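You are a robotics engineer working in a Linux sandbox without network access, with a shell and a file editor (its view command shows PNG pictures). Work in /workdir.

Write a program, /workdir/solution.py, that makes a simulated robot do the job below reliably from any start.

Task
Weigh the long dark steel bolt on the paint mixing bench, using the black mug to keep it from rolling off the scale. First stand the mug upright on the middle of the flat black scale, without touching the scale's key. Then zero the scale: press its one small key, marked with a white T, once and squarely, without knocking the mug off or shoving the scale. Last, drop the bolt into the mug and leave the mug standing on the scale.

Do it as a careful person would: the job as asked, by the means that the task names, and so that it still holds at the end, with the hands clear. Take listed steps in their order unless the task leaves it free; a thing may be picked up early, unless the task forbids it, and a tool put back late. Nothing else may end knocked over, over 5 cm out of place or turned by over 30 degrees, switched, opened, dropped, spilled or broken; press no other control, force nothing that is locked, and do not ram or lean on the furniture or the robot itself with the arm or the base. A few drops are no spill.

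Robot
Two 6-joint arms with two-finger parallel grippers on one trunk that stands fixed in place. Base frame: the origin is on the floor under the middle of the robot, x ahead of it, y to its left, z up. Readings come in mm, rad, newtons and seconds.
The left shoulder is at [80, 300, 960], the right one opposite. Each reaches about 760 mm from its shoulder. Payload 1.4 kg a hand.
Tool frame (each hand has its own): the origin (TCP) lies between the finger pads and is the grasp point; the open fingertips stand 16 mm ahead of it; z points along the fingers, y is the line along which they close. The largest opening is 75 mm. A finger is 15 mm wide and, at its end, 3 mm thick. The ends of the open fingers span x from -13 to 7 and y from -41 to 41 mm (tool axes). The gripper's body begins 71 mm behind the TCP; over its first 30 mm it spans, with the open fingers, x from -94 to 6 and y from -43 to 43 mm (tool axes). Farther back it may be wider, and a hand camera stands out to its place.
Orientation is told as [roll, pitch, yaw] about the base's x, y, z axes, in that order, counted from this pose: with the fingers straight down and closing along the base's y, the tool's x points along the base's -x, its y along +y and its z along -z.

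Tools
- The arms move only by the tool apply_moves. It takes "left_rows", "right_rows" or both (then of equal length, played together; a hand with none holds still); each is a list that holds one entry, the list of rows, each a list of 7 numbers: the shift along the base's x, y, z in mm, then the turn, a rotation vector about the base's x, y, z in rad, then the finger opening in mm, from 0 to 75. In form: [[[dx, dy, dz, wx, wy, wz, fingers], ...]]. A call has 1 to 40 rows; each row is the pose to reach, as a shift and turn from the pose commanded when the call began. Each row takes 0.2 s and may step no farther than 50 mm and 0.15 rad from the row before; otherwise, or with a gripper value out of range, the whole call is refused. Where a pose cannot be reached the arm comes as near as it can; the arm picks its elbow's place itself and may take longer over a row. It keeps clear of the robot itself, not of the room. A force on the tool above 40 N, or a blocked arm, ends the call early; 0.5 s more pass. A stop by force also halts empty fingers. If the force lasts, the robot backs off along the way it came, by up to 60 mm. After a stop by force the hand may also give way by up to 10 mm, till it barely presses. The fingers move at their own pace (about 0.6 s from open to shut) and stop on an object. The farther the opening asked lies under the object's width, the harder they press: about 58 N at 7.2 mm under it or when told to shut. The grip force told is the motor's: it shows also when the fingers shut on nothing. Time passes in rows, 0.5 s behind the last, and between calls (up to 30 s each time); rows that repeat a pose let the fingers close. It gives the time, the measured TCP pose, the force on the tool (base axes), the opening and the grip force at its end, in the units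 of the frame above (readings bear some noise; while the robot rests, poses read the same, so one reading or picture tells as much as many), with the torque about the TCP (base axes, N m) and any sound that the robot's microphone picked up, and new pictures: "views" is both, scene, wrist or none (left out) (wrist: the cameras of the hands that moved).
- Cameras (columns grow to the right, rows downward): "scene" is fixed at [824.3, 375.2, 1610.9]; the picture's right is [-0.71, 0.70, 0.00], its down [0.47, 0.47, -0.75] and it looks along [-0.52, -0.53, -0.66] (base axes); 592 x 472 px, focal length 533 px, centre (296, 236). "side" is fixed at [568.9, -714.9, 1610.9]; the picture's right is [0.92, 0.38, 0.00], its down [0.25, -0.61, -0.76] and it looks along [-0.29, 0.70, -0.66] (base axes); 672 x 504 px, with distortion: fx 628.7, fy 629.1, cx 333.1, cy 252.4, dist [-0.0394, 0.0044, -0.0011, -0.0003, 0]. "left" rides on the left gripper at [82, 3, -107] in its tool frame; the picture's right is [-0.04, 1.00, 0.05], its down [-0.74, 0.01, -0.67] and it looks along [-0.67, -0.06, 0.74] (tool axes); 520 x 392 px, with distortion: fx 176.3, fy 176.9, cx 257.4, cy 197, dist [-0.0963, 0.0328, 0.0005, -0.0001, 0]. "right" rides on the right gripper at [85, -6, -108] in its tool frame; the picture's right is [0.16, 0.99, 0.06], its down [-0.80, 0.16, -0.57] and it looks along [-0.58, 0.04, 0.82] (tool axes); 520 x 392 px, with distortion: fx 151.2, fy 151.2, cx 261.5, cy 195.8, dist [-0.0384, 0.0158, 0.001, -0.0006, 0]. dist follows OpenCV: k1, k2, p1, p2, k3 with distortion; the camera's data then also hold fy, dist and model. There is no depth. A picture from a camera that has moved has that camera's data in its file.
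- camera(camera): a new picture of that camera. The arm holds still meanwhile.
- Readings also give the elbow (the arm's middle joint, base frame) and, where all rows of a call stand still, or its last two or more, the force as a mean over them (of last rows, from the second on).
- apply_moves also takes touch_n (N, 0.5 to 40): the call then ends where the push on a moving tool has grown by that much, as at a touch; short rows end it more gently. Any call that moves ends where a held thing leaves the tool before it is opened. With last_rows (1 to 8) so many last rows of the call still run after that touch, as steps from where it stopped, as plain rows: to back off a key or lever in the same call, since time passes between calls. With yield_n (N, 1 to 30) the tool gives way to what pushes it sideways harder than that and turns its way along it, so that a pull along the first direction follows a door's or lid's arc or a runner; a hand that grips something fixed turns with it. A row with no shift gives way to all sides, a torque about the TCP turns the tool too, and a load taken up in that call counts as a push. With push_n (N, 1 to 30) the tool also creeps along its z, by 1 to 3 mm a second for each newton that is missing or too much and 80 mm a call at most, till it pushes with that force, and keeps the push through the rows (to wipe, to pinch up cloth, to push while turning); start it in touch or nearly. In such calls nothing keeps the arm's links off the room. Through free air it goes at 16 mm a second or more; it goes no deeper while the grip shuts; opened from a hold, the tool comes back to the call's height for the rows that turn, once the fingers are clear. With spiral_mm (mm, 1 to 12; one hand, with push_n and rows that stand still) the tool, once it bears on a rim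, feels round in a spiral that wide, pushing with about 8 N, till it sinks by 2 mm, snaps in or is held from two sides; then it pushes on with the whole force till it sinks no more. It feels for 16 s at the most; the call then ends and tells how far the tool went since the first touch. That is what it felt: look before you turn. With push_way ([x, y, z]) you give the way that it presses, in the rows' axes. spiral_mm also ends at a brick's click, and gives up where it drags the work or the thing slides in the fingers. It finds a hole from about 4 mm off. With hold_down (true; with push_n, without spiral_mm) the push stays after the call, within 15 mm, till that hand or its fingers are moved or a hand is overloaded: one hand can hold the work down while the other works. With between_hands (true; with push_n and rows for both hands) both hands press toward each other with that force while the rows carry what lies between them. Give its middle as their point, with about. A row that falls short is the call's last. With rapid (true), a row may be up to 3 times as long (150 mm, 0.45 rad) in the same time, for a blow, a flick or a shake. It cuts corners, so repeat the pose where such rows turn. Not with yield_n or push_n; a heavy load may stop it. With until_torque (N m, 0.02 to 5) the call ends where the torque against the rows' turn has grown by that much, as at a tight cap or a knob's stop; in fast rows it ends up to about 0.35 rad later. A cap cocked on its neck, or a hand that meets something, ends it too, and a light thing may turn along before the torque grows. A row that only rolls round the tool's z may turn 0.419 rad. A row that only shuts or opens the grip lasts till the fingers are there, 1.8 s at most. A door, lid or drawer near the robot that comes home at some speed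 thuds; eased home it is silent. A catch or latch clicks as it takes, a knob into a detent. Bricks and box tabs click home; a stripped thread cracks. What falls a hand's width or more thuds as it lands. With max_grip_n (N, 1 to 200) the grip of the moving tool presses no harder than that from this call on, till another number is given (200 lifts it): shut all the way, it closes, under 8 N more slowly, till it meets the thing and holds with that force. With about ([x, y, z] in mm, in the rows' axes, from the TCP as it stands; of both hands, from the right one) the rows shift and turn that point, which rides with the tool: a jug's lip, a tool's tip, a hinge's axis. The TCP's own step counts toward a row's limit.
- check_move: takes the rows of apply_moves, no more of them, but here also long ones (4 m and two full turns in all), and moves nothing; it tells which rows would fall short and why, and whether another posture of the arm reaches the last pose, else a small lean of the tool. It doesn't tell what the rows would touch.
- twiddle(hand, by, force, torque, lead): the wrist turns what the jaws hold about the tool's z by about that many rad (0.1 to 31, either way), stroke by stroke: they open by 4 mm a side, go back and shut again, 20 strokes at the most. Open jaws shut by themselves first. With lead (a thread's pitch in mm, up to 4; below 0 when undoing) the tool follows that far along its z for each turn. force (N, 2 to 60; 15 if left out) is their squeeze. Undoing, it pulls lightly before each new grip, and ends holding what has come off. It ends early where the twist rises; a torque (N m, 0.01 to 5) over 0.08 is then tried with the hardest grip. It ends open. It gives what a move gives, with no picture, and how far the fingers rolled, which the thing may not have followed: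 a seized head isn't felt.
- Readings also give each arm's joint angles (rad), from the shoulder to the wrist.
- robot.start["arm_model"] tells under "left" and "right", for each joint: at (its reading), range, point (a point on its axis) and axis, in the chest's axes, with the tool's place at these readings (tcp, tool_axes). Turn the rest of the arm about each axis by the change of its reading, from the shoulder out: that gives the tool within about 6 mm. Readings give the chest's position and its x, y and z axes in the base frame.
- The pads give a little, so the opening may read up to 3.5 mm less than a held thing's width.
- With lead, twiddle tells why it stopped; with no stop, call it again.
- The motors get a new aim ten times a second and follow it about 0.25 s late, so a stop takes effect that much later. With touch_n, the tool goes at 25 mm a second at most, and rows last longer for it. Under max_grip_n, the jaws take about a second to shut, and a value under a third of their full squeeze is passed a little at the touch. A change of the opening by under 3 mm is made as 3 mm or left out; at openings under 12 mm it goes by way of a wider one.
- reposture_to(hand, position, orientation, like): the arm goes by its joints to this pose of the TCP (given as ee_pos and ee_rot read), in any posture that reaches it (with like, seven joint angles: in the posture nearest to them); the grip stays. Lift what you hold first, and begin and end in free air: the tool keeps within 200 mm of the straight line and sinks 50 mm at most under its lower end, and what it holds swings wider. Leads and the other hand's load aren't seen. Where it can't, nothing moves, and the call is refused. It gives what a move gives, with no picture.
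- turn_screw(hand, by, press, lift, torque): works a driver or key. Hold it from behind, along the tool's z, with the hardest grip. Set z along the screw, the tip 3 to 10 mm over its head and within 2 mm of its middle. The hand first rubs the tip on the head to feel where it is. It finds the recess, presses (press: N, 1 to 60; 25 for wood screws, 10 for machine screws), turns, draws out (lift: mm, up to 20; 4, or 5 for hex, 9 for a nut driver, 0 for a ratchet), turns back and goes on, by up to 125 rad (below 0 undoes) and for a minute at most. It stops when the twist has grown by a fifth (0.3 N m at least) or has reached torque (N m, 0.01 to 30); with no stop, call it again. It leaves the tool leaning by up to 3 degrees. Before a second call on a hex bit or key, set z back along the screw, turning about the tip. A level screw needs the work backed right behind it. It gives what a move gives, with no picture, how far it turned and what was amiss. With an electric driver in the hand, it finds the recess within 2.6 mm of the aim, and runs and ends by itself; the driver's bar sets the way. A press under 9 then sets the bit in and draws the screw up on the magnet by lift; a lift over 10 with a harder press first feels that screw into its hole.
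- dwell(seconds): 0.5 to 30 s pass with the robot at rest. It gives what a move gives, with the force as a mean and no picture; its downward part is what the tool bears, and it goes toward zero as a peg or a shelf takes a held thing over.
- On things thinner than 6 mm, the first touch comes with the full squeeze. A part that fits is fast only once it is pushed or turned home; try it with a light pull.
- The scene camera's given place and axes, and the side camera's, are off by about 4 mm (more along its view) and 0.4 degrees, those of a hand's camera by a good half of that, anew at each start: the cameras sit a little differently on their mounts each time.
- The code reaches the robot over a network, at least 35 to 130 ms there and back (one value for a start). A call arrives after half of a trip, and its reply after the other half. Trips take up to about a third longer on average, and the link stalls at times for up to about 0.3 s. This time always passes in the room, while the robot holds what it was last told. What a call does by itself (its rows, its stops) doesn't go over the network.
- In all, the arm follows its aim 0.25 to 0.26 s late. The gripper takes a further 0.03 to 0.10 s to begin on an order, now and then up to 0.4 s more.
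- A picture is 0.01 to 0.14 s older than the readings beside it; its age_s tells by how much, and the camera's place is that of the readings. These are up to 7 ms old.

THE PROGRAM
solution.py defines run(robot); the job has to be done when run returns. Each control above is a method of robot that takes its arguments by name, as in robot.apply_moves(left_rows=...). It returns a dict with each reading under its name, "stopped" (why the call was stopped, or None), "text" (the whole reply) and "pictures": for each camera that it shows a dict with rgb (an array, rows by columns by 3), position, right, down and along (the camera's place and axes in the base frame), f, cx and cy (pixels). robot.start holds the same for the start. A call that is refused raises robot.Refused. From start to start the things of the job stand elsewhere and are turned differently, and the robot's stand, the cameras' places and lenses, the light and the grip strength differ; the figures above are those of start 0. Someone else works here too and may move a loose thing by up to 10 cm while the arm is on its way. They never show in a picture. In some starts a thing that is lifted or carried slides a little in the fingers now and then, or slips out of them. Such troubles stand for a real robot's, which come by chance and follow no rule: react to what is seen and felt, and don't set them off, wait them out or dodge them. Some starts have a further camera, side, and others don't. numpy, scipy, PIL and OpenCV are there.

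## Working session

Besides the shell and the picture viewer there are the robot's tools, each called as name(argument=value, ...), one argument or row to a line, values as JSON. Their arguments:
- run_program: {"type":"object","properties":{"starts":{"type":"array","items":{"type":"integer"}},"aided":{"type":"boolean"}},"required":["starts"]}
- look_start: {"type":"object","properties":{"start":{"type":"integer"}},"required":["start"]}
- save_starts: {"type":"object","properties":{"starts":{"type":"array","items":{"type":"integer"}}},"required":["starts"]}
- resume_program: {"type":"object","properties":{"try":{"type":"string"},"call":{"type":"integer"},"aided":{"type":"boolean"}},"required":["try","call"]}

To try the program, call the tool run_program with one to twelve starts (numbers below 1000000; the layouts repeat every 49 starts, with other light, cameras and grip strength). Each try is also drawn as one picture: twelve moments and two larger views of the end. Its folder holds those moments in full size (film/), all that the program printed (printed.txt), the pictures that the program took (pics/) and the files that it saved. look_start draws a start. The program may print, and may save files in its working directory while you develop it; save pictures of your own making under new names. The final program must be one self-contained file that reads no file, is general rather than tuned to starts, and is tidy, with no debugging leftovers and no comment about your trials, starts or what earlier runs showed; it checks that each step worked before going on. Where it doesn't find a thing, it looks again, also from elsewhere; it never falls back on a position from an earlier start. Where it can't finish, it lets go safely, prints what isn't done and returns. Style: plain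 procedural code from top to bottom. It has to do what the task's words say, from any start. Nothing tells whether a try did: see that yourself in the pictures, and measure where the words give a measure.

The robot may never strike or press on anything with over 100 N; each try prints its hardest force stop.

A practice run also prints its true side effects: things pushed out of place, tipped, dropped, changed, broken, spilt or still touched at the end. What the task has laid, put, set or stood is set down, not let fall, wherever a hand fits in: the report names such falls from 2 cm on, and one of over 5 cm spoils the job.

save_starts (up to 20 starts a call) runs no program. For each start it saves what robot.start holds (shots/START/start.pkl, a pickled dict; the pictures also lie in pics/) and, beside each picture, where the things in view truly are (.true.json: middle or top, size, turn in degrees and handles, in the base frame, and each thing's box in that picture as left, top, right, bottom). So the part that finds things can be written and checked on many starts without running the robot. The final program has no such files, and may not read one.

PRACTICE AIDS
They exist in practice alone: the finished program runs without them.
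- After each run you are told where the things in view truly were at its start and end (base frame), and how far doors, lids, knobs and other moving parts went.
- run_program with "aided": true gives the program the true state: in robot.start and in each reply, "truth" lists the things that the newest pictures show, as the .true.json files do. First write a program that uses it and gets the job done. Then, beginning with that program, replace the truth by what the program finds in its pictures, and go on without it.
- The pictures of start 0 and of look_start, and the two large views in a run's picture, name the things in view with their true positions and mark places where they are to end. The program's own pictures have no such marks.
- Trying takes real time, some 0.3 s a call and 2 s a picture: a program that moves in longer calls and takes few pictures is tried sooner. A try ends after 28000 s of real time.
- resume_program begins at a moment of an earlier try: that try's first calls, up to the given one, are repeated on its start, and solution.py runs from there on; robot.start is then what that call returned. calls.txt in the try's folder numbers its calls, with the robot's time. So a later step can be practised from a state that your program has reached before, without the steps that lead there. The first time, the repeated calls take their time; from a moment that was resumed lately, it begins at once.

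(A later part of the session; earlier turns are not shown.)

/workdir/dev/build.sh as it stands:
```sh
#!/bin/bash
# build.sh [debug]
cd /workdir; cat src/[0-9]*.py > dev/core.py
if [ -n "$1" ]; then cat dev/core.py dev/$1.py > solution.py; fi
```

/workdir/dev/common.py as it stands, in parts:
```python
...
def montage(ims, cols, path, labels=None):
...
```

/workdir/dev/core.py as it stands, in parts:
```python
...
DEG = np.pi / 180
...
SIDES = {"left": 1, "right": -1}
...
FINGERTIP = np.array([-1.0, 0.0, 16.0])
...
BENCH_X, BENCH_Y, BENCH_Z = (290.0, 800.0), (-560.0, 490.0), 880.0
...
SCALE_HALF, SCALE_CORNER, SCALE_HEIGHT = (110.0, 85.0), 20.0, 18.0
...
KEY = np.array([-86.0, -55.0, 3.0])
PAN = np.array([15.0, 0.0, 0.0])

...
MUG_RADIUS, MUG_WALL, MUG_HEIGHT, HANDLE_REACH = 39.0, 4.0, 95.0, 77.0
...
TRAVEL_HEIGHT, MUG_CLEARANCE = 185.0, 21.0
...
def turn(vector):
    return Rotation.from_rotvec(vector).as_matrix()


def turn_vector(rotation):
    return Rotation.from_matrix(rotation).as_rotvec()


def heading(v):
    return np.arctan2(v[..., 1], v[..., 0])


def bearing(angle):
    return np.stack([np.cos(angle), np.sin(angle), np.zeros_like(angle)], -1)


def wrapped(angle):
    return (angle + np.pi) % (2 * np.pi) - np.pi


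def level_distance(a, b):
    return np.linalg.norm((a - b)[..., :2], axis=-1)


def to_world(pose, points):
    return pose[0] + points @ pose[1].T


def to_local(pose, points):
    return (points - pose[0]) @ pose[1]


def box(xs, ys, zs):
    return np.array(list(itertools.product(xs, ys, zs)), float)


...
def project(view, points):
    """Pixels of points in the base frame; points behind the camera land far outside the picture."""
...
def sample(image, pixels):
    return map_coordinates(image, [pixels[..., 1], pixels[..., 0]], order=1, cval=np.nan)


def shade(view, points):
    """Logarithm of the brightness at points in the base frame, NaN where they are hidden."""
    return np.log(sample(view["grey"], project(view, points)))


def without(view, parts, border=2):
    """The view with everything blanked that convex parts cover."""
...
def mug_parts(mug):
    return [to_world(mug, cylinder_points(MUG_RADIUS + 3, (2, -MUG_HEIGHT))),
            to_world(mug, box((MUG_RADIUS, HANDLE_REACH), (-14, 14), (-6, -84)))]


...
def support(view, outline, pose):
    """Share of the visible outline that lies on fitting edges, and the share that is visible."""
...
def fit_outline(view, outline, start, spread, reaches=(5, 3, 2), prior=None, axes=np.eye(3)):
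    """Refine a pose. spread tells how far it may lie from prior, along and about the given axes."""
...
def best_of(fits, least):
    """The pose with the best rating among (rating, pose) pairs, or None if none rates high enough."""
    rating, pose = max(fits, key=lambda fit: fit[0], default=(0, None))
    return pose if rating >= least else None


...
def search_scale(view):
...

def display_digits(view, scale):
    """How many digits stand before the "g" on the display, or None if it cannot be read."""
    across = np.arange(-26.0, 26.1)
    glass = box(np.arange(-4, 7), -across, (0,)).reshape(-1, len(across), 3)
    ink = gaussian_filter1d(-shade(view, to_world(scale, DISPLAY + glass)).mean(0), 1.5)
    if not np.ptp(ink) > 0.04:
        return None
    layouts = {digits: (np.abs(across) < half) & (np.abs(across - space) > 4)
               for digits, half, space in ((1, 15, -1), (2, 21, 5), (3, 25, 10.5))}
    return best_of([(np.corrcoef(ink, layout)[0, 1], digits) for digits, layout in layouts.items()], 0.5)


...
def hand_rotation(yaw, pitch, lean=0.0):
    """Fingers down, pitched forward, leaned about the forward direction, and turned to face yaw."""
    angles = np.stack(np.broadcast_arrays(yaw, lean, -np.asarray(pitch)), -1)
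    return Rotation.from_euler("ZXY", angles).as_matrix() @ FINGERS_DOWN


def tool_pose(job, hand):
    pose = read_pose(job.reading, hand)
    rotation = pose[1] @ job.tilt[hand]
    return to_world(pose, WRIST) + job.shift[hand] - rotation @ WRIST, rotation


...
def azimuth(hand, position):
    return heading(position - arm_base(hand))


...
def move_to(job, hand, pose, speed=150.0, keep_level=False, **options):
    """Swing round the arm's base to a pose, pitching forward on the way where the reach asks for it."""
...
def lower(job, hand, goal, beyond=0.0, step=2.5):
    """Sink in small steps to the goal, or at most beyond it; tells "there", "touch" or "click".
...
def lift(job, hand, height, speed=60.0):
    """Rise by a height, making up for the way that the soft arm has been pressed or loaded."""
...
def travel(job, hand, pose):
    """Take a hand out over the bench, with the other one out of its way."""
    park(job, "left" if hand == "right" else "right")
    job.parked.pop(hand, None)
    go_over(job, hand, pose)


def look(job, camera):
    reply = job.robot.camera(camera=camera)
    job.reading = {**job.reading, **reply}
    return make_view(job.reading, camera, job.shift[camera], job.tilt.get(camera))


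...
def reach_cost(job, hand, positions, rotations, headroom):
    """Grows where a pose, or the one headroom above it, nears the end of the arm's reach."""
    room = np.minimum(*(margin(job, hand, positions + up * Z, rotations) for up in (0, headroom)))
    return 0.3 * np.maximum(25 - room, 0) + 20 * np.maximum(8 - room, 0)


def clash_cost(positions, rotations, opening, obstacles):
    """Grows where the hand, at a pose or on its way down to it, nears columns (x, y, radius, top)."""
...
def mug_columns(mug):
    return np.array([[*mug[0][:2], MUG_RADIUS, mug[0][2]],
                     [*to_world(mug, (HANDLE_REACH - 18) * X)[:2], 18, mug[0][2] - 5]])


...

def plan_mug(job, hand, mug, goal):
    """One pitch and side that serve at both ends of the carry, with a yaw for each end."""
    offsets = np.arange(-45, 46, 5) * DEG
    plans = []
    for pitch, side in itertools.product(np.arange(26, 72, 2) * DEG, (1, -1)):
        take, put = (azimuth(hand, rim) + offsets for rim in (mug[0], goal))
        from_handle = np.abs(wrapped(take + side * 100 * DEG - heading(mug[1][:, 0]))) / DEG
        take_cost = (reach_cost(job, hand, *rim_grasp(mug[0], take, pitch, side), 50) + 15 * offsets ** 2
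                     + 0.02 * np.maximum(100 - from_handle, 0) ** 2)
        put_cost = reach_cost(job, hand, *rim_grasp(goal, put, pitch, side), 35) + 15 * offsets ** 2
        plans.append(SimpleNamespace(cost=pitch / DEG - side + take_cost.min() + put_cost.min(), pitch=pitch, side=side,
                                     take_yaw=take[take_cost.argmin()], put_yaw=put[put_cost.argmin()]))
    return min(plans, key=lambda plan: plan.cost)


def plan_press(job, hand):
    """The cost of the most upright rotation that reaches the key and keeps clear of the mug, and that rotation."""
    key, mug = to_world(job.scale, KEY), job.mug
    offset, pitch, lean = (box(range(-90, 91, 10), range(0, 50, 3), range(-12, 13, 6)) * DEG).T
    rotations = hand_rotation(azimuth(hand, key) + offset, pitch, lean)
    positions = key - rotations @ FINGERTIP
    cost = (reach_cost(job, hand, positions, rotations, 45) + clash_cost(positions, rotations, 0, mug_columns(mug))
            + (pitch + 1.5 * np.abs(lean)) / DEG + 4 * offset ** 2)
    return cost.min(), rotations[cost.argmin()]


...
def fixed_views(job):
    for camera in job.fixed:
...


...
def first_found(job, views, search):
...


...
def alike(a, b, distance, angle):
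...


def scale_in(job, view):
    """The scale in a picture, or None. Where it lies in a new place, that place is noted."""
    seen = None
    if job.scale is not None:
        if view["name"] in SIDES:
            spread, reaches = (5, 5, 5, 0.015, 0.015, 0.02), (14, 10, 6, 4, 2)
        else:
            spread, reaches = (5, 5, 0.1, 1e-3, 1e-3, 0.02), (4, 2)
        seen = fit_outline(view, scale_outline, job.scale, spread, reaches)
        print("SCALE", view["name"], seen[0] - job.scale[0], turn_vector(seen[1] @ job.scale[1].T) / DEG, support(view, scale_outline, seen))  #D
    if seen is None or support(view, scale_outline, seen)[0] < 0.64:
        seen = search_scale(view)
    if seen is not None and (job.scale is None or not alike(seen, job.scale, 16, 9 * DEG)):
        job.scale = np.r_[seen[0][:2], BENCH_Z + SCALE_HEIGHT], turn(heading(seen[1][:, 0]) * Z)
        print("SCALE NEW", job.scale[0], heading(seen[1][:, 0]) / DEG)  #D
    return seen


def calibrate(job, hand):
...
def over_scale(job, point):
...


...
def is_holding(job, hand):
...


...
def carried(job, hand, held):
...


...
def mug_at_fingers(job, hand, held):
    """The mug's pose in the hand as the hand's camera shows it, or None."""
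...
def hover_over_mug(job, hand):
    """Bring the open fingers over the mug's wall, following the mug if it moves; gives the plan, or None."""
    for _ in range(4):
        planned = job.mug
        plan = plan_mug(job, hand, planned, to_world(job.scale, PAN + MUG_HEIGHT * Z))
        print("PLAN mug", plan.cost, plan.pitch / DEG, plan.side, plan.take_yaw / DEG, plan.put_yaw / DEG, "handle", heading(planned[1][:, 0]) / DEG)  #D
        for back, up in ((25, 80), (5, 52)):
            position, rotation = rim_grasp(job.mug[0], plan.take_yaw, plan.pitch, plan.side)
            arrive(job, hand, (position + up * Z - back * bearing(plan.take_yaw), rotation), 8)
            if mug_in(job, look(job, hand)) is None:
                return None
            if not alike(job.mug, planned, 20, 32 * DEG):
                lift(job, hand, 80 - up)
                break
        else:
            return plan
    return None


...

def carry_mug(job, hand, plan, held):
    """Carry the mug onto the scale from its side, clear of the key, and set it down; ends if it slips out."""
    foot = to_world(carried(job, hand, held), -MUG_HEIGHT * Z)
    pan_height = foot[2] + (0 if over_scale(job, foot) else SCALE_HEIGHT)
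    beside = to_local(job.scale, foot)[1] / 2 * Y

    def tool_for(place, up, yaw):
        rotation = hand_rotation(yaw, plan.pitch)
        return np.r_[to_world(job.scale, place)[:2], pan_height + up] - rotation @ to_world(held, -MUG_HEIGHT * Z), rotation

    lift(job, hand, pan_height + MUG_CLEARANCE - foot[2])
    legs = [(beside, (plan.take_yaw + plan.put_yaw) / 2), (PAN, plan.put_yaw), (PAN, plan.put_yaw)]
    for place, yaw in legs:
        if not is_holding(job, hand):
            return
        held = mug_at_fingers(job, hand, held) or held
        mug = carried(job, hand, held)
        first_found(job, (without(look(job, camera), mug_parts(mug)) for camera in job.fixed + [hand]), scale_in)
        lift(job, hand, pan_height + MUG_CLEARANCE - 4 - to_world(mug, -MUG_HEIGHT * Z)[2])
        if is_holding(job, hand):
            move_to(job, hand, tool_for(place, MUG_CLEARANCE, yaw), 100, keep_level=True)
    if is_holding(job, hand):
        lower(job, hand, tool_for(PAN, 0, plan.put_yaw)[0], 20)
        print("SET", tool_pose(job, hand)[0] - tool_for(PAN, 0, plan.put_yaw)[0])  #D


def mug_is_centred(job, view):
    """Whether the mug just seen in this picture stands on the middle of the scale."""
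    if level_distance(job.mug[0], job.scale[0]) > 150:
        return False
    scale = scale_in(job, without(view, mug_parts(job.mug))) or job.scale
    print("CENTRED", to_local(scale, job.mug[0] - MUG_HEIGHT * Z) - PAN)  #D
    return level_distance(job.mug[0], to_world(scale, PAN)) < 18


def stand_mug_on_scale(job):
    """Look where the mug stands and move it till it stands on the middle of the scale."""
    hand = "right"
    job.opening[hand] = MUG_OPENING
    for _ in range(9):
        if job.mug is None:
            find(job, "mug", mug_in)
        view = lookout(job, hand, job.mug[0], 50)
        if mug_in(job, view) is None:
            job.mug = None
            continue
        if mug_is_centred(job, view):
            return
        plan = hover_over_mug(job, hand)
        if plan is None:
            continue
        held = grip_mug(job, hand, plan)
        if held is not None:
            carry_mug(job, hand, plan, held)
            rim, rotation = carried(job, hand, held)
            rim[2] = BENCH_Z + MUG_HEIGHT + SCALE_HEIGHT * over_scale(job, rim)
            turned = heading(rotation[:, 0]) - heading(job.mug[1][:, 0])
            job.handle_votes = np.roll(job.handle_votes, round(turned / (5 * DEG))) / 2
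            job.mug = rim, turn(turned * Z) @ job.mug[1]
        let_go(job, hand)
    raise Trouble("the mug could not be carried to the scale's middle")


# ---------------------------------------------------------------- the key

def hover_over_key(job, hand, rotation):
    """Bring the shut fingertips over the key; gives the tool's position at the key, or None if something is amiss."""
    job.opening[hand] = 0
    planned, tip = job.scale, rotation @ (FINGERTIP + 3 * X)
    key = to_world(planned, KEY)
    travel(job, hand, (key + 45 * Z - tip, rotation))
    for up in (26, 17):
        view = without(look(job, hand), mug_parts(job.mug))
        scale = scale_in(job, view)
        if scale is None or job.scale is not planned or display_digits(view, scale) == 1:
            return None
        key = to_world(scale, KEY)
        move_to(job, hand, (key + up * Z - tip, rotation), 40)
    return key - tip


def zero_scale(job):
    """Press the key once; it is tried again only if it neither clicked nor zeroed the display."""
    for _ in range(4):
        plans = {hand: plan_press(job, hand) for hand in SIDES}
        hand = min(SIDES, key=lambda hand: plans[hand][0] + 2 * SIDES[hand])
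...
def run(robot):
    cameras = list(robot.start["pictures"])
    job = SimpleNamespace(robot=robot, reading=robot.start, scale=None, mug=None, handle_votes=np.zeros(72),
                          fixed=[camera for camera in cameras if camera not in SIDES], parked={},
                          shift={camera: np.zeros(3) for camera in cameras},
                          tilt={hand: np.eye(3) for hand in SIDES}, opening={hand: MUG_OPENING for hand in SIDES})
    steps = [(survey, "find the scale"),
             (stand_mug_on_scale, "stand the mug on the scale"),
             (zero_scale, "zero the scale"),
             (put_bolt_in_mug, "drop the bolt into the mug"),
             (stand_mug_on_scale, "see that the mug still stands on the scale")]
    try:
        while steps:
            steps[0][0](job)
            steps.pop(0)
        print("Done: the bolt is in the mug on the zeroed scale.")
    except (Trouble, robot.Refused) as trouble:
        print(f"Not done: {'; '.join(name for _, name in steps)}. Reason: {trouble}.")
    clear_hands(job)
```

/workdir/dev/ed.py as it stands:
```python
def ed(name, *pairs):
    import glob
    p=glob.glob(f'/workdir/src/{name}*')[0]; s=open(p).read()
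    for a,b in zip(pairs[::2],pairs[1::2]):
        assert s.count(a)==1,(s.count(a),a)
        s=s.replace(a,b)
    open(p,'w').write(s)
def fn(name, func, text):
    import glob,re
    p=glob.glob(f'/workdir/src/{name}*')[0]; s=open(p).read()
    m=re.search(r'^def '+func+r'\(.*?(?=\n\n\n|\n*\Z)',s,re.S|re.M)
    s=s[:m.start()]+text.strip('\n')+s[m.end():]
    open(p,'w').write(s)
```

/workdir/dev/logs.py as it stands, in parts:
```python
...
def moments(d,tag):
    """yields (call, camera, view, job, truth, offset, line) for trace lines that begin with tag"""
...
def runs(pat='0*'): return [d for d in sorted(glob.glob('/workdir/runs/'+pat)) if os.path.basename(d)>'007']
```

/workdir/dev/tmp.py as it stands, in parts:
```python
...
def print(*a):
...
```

View /workdir/view/a.png

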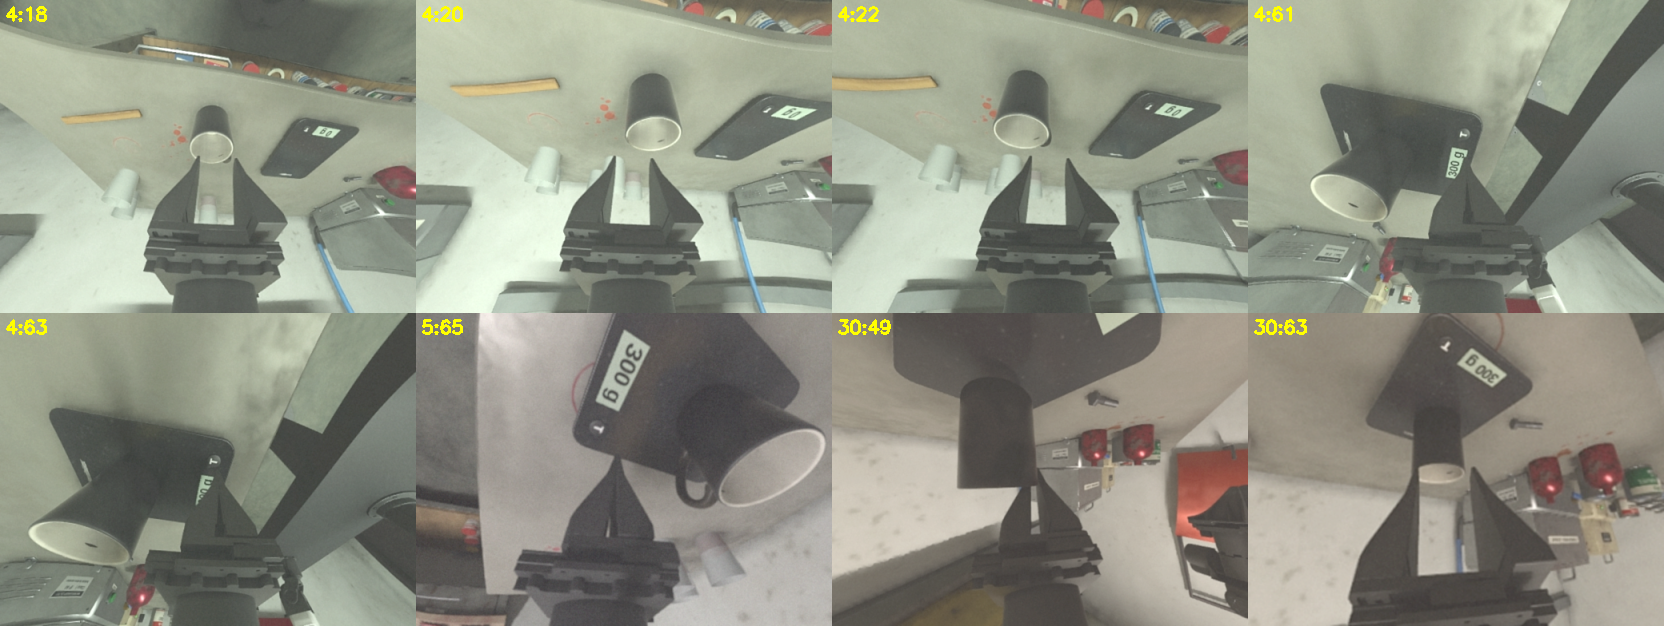

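```bash
cd /workdir/dev && python3 - <<'E'
from ed import *
ed('10','PAN = np.array([15.0','PAN = np.array([13.0')
ed('35','def display_digits(','''def search_key(view, near):
    """The middle of the key's white mark, close to where it is expected, or None."""
    spots = box(np.arange(-14, 14.1, 0.5), np.arange(-14, 14.1, 0.5), (0,))
    spots = spots[np.linalg.norm(spots, axis=1) < 14]
    for radius in (14, 9):
        points = near + spots * radius / 14
        level = np.exp(shade(view, points))
        if not level.max() > 1.2 * np.median(level):
            return None
        near = np.average(points, 0, np.maximum(level - (level.max() + np.median(level)) / 2, 0))
    return near


def display_digits(''')
ed('45','''def plan_mug(''','''def angle_to_handle(mug, yaw, side):
    return np.abs(wrapped(yaw + side * 100 * DEG - heading(mug[1][:, 0])))


def plan_mug(''','''        from_handle = np.abs(wrapped(take + side * 100 * DEG - heading(mug[1][:, 0]))) / DEG
''','','np.maximum(100 - from_handle, 0)','np.maximum(100 - angle_to_handle(mug, take, side) / DEG, 0)',
'''    cost = (reach_cost(job, hand, positions, rotations, 45) + clash_cost(positions, rotations, 0, mug_columns(mug))
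            + (pitch + 1.5 * np.abs(lean)) / DEG + 4 * offset ** 2)''',
'''    hides_display = azimuth(hand, key) + offset > heading(job.scale[1][:, 0]) + 60 * DEG
    cost = (reach_cost(job, hand, positions, rotations, 45) + clash_cost(positions, rotations, 0, mug_columns(mug))
            + (pitch + 1.5 * np.abs(lean)) / DEG + 4 * offset ** 2 + 5 * hides_display)''')
fn('50','scale_in','''
def scale_in(job, view):
    """The scale in a picture, or None. Where it lies in a new place, that place is noted."""
    if view["name"] in SIDES:
        spread, reaches, tolerance = (6, 6, 5, 0.015, 0.015, 0.025), (26, 16, 10, 6, 4, 2), 25
    else:
        spread, reaches, tolerance = (5, 5, 0.1, 1e-3, 1e-3, 0.02), (6, 5, 4, 2), 9
    seen = None
    if job.scale is not None:
        poses = [fit_outline(view, scale_outline, job.scale, spread, reaches[skip:]) for skip in (0, 2)]
        seen = best_of([(support(view, scale_outline, pose)[0], pose) for pose in poses], 0.64)
        print("SCALE", view["name"], seen and seen[0] - job.scale[0], seen and turn_vector(seen[1] @ job.scale[1].T) / DEG, *[support(view, scale_outline, p) for p in poses])  #D
    seen = seen or search_scale(view)
    if seen is not None and (job.scale is None or not alike(seen, job.scale, tolerance, 10 * DEG)):
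        job.scale = np.r_[seen[0][:2], BENCH_Z + SCALE_HEIGHT], turn(heading(seen[1][:, 0]) * Z)
        print("SCALE NEW", job.scale[0], heading(seen[1][:, 0]) / DEG)  #D
    return seen
''')
ed('50','''            if not alike(job.mug, planned, 20, 32 * DEG):
''','''            moved = level_distance(job.mug[0], planned[0]) > 20
            if moved or angle_to_handle(job.mug, plan.take_yaw, plan.side) < 62 * DEG:
''','def mug_is_centred(job, view):','def mug_is_centred(job, view, tolerance):','PAN)) < 18','PAN)) < tolerance',
'def stand_mug_on_scale(job):','def stand_mug_on_scale(job, tolerance=17.0):','if mug_is_centred(job, view):','if mug_is_centred(job, view, tolerance + attempt):','for _ in range(9):','for attempt in range(9):',
'''        stand_mug_on_scale(job)
    raise''','''        keep_mug_on_scale(job)
    raise''','(stand_mug_on_scale, "see','(keep_mug_on_scale, "see',
'''

# ---------------------------------------------------------------- the key''','''

def keep_mug_on_scale(job):
    """Look at the mug again, and put it back if it has been moved."""
    stand_mug_on_scale(job, 30.0)


# ---------------------------------------------------------------- the key''')
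fn('50','carry_mug','''
def carry_mug(job, hand, plan, held):
    """Carry the mug onto the scale from its side, clear of the key, and set it down; ends if it slips out."""
    def foot():
        return to_world(carried(job, hand, held), -MUG_HEIGHT * Z)

    def tool_for(place, up, yaw):
        rotation = hand_rotation(yaw, plan.pitch)
        return np.r_[place[:2], pan_height + up] - rotation @ to_world(held, -MUG_HEIGHT * Z), rotation

    pan_height = foot()[2] + (0 if over_scale(job, foot()) else SCALE_HEIGHT)
    lift(job, hand, pan_height + MUG_CLEARANCE - foot()[2])
    for leg in range(6):
        if not is_holding(job, hand):
            return
        held = mug_at_fingers(job, hand, held) or held
        views = [without(view, mug_parts(carried(job, hand, held))) for view in fixed_views(job)]
        first_found(job, views, scale_in)
        goal = to_world(job.scale, PAN)
        if leg > 0 and level_distance(foot(), goal) < 10:
            break
        lift(job, hand, pan_height + MUG_CLEARANCE - 4 - foot()[2])
        if not is_holding(job, hand):
            return
        if leg == 0:
            halfway = to_world(job.scale, to_local(job.scale, foot())[1] / 2 * Y)
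            move_to(job, hand, tool_for(halfway, MUG_CLEARANCE, (plan.take_yaw + plan.put_yaw) / 2), 100, keep_level=True)
        else:
            move_to(job, hand, tool_for(goal, MUG_CLEARANCE, plan.put_yaw), 100, keep_level=True)
    scale = scale_in(job, without(look(job, hand), mug_parts(carried(job, hand, held)))) or job.scale
    goal = to_world(scale, PAN)
    move_to(job, hand, tool_for(goal, MUG_CLEARANCE - 3, plan.put_yaw), 60, keep_level=True)
    if is_holding(job, hand):
        lower(job, hand, tool_for(goal, 0, plan.put_yaw)[0], 20)
        print("SET", tool_pose(job, hand)[0] - tool_for(goal, 0, plan.put_yaw)[0])  #D
''')
ed('50','views = [without(view, mug_parts(carried(job, hand, held))) for view in fixed_views(job)]\n        first_found(job, views, scale_in)',
 'hidden = mug_parts(carried(job, hand, held))\n        first_found(job, (without(view, hidden) for view in fixed_views(job)), scale_in)')
fn('50','hover_over_key','''
def hover_over_key(job, hand, rotation):
    """Bring the shut fingertips over the key; gives the tool's position at the key, or None if something is amiss."""
    job.opening[hand] = 0
    planned, tip = job.scale, rotation @ (FINGERTIP + 3 * X)
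    travel(job, hand, (to_world(planned, KEY) + 48 * Z - tip, rotation))
    view = without(look(job, hand), mug_parts(job.mug)[:1])
    scale = scale_in(job, view) or planned
    if job.scale is not planned or display_digits(view, scale) == 1:
        return None
    key = to_world(scale, KEY)
    for up in (28, 18):
        print("KEY", search_key(view, key) is not None and search_key(view, key) - key)  #D
        key = search_key(view, key)
        if key is None:
            return None
        move_to(job, hand, (key + up * Z - tip, rotation), 40)
        view = look(job, hand)
    return key - tip
''')
E
./build.sh dbg
cat > t_key.py <<'E'
from logs import *
import sys
ims=[];lab=[]
for d in runs(*sys.argv[1:]):
    on=0
    for i,cam,v,job,T,off,l in moments(d,('PLAN press','SCALE left','SCALE right')):
        if l.startswith('PLAN'): on=1; continue
        if not on: continue
        s=c.scale_in(job,v) or job.scale; k=c.to_world(s,c.KEY); q=c.search_key(v,k)
        q2=[c.search_key(v,k+9*c.bearing(np.float64(a))) for a in range(6)]
        print(d[-2:],None if q is None else (c.to_local(s,q)-c.KEY)[:2].round(1),round(max(99 if x is None else np.linalg.norm(x-q) for x in q2),1),end='; ')
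        break
E
python3 t_key.py
```

```text
17 [ 0.  -0.5] 0.0; 27 [ 1.6 -1.4] 99; 37 [ 0.1 -0.5] 0.0; t0 [ 0.7 -1.1] 99; 16 [ 0.5 -0.8] 0.0; Traceback (most recent call last):
  File "/workdir/dev/t_key.py", line 11, in <module>
    print(d[-2:],None if q is None else (c.to_local(s,q)-c.KEY)[:2].round(1),round(max(99 if x is None else np.linalg.norm(x-q) for x in q2),1),end='; ')
                                                                                   ~~~^^^^^^^^^^^^^^^^^^^^^^^^^^^^^^^^^^^^^^^^^^^^^^^^^^^^^^
  File "/workdir/dev/t_key.py", line 11, in <genexpr>
    print(d[-2:],None if q is None else (c.to_local(s,q)-c.KEY)[:2].round(1),round(max(99 if x is None else np.linalg.norm(x-q) for x in q2),1),end='; ')
                                                                                                                           ~^~
TypeError: unsupported operand type(s) for -: 'float' and 'NoneType'
```

```bash
cd /workdir/dev && cat > t_key.py <<'E'
from logs import *
import sys
ims=[];lab=[]
for d in runs(*sys.argv[1:]):
    on=0
    for i,cam,v,job,T,off,l in moments(d,('PLAN press','SCALE left','SCALE right')):
        if l.startswith('PLAN'): on=1; continue
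        if not on: continue
        s=c.scale_in(job,v) or job.scale; k=c.to_world(s,c.KEY); q=c.search_key(v,k)
        q2=[c.search_key(v,k+8*c.bearing(np.float64(a))) for a in range(6)]
        print(d[-2:],None if q is None else (c.to_local(s,q)-c.KEY)[:2].round(1),sum(x is None or np.linalg.norm(x-k)>4 for x in q2),end='; ')
        g=c.box(np.arange(20,-20,-.25),np.arange(20,-20,-.25),(0,)).reshape(160,160,3)
        ims.append(np.clip(np.nan_to_num(c.sample(v['grey'],c.project(v,k+g))),0,255).astype(np.uint8)); lab.append(d[-2:])
        break
montage(ims,10,'/workdir/view/a.png',lab)
E
python3 t_key.py
```

```text
17 [ 0.  -0.5] 0; 27 [ 1.6 -1.4] 1; 37 [ 0.1 -0.5] 0; t0 [ 0.7 -1.1] 1; 16 [ 0.5 -0.8] 0; 18 None 2; t2 None 3; 31 [ 0.7 -1.1] 0; t9 [ 0.4 -1.1] 0; t1 [ 0.4 -1. ] 0; 10 [ 1.  -1.4] 0; t3 [ 0.1 -0.6] 0; 30 [-0.1 -0.6] 0; 36 [-0.1 -0.5] 1; t4 [ 1.2 -0.8] 0; t5 [ 0.3 -1.1] 0; t6 [ 0.9 -0.6] 2; t7 [ 0.5 -1. ] 0; t8 [ 1.4 -1. ] 0; 
```

View /workdir/view/a.png

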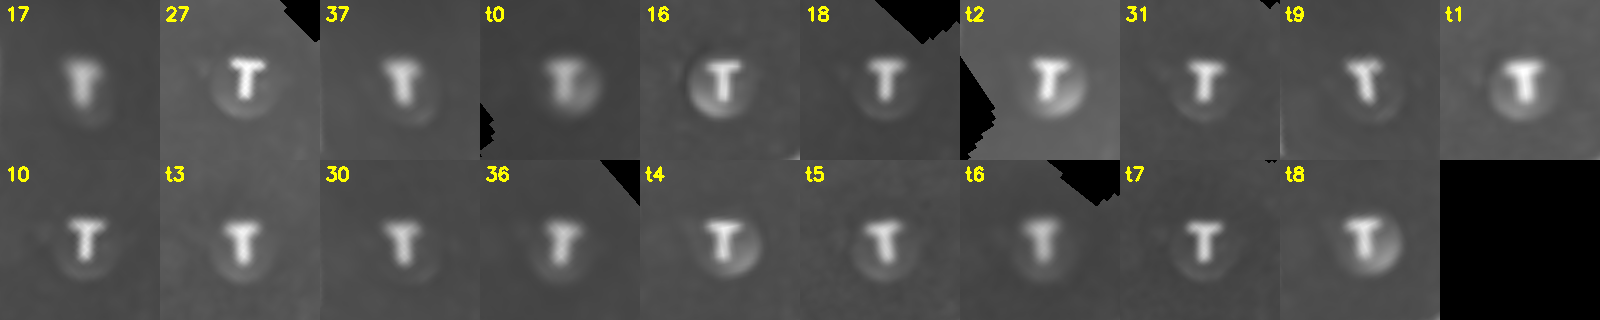

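```bash
cd /workdir/dev && python3 - <<'E'
from ed import *
ed('35','''        level = np.exp(shade(view, points))
        if not level.max() > 1.2 * np.median(level):''','''        level = np.nan_to_num(np.exp(shade(view, points)))
        if not level.max() > 1.2 * np.median(level) > 0:''')
ed('50','''    key = to_world(scale, KEY)
    for up in (28, 18):
        print("KEY", search_key(view, key) is not None and search_key(view, key) - key)  #D
        key = search_key(view, key)
        if key is None:
            return None
        move_to(job, hand, (key + up * Z - tip, rotation), 40)
        view = look(job, hand)
    return key - tip
''','''    key = search_key(view, to_world(scale, KEY))
    if key is None:
        return None
    move_to(job, hand, (key + 32 * Z - tip, rotation), 40)
    closer = search_key(look(job, hand), key)
    print("KEY", key - to_world(scale, KEY), closer is not None and closer - key)  #D
    key = key if closer is None else closer
    move_to(job, hand, (key + 19 * Z - tip, rotation), 40)
    return key - tip
''')
E
./build.sh dbg
```

```text
(no output)
```

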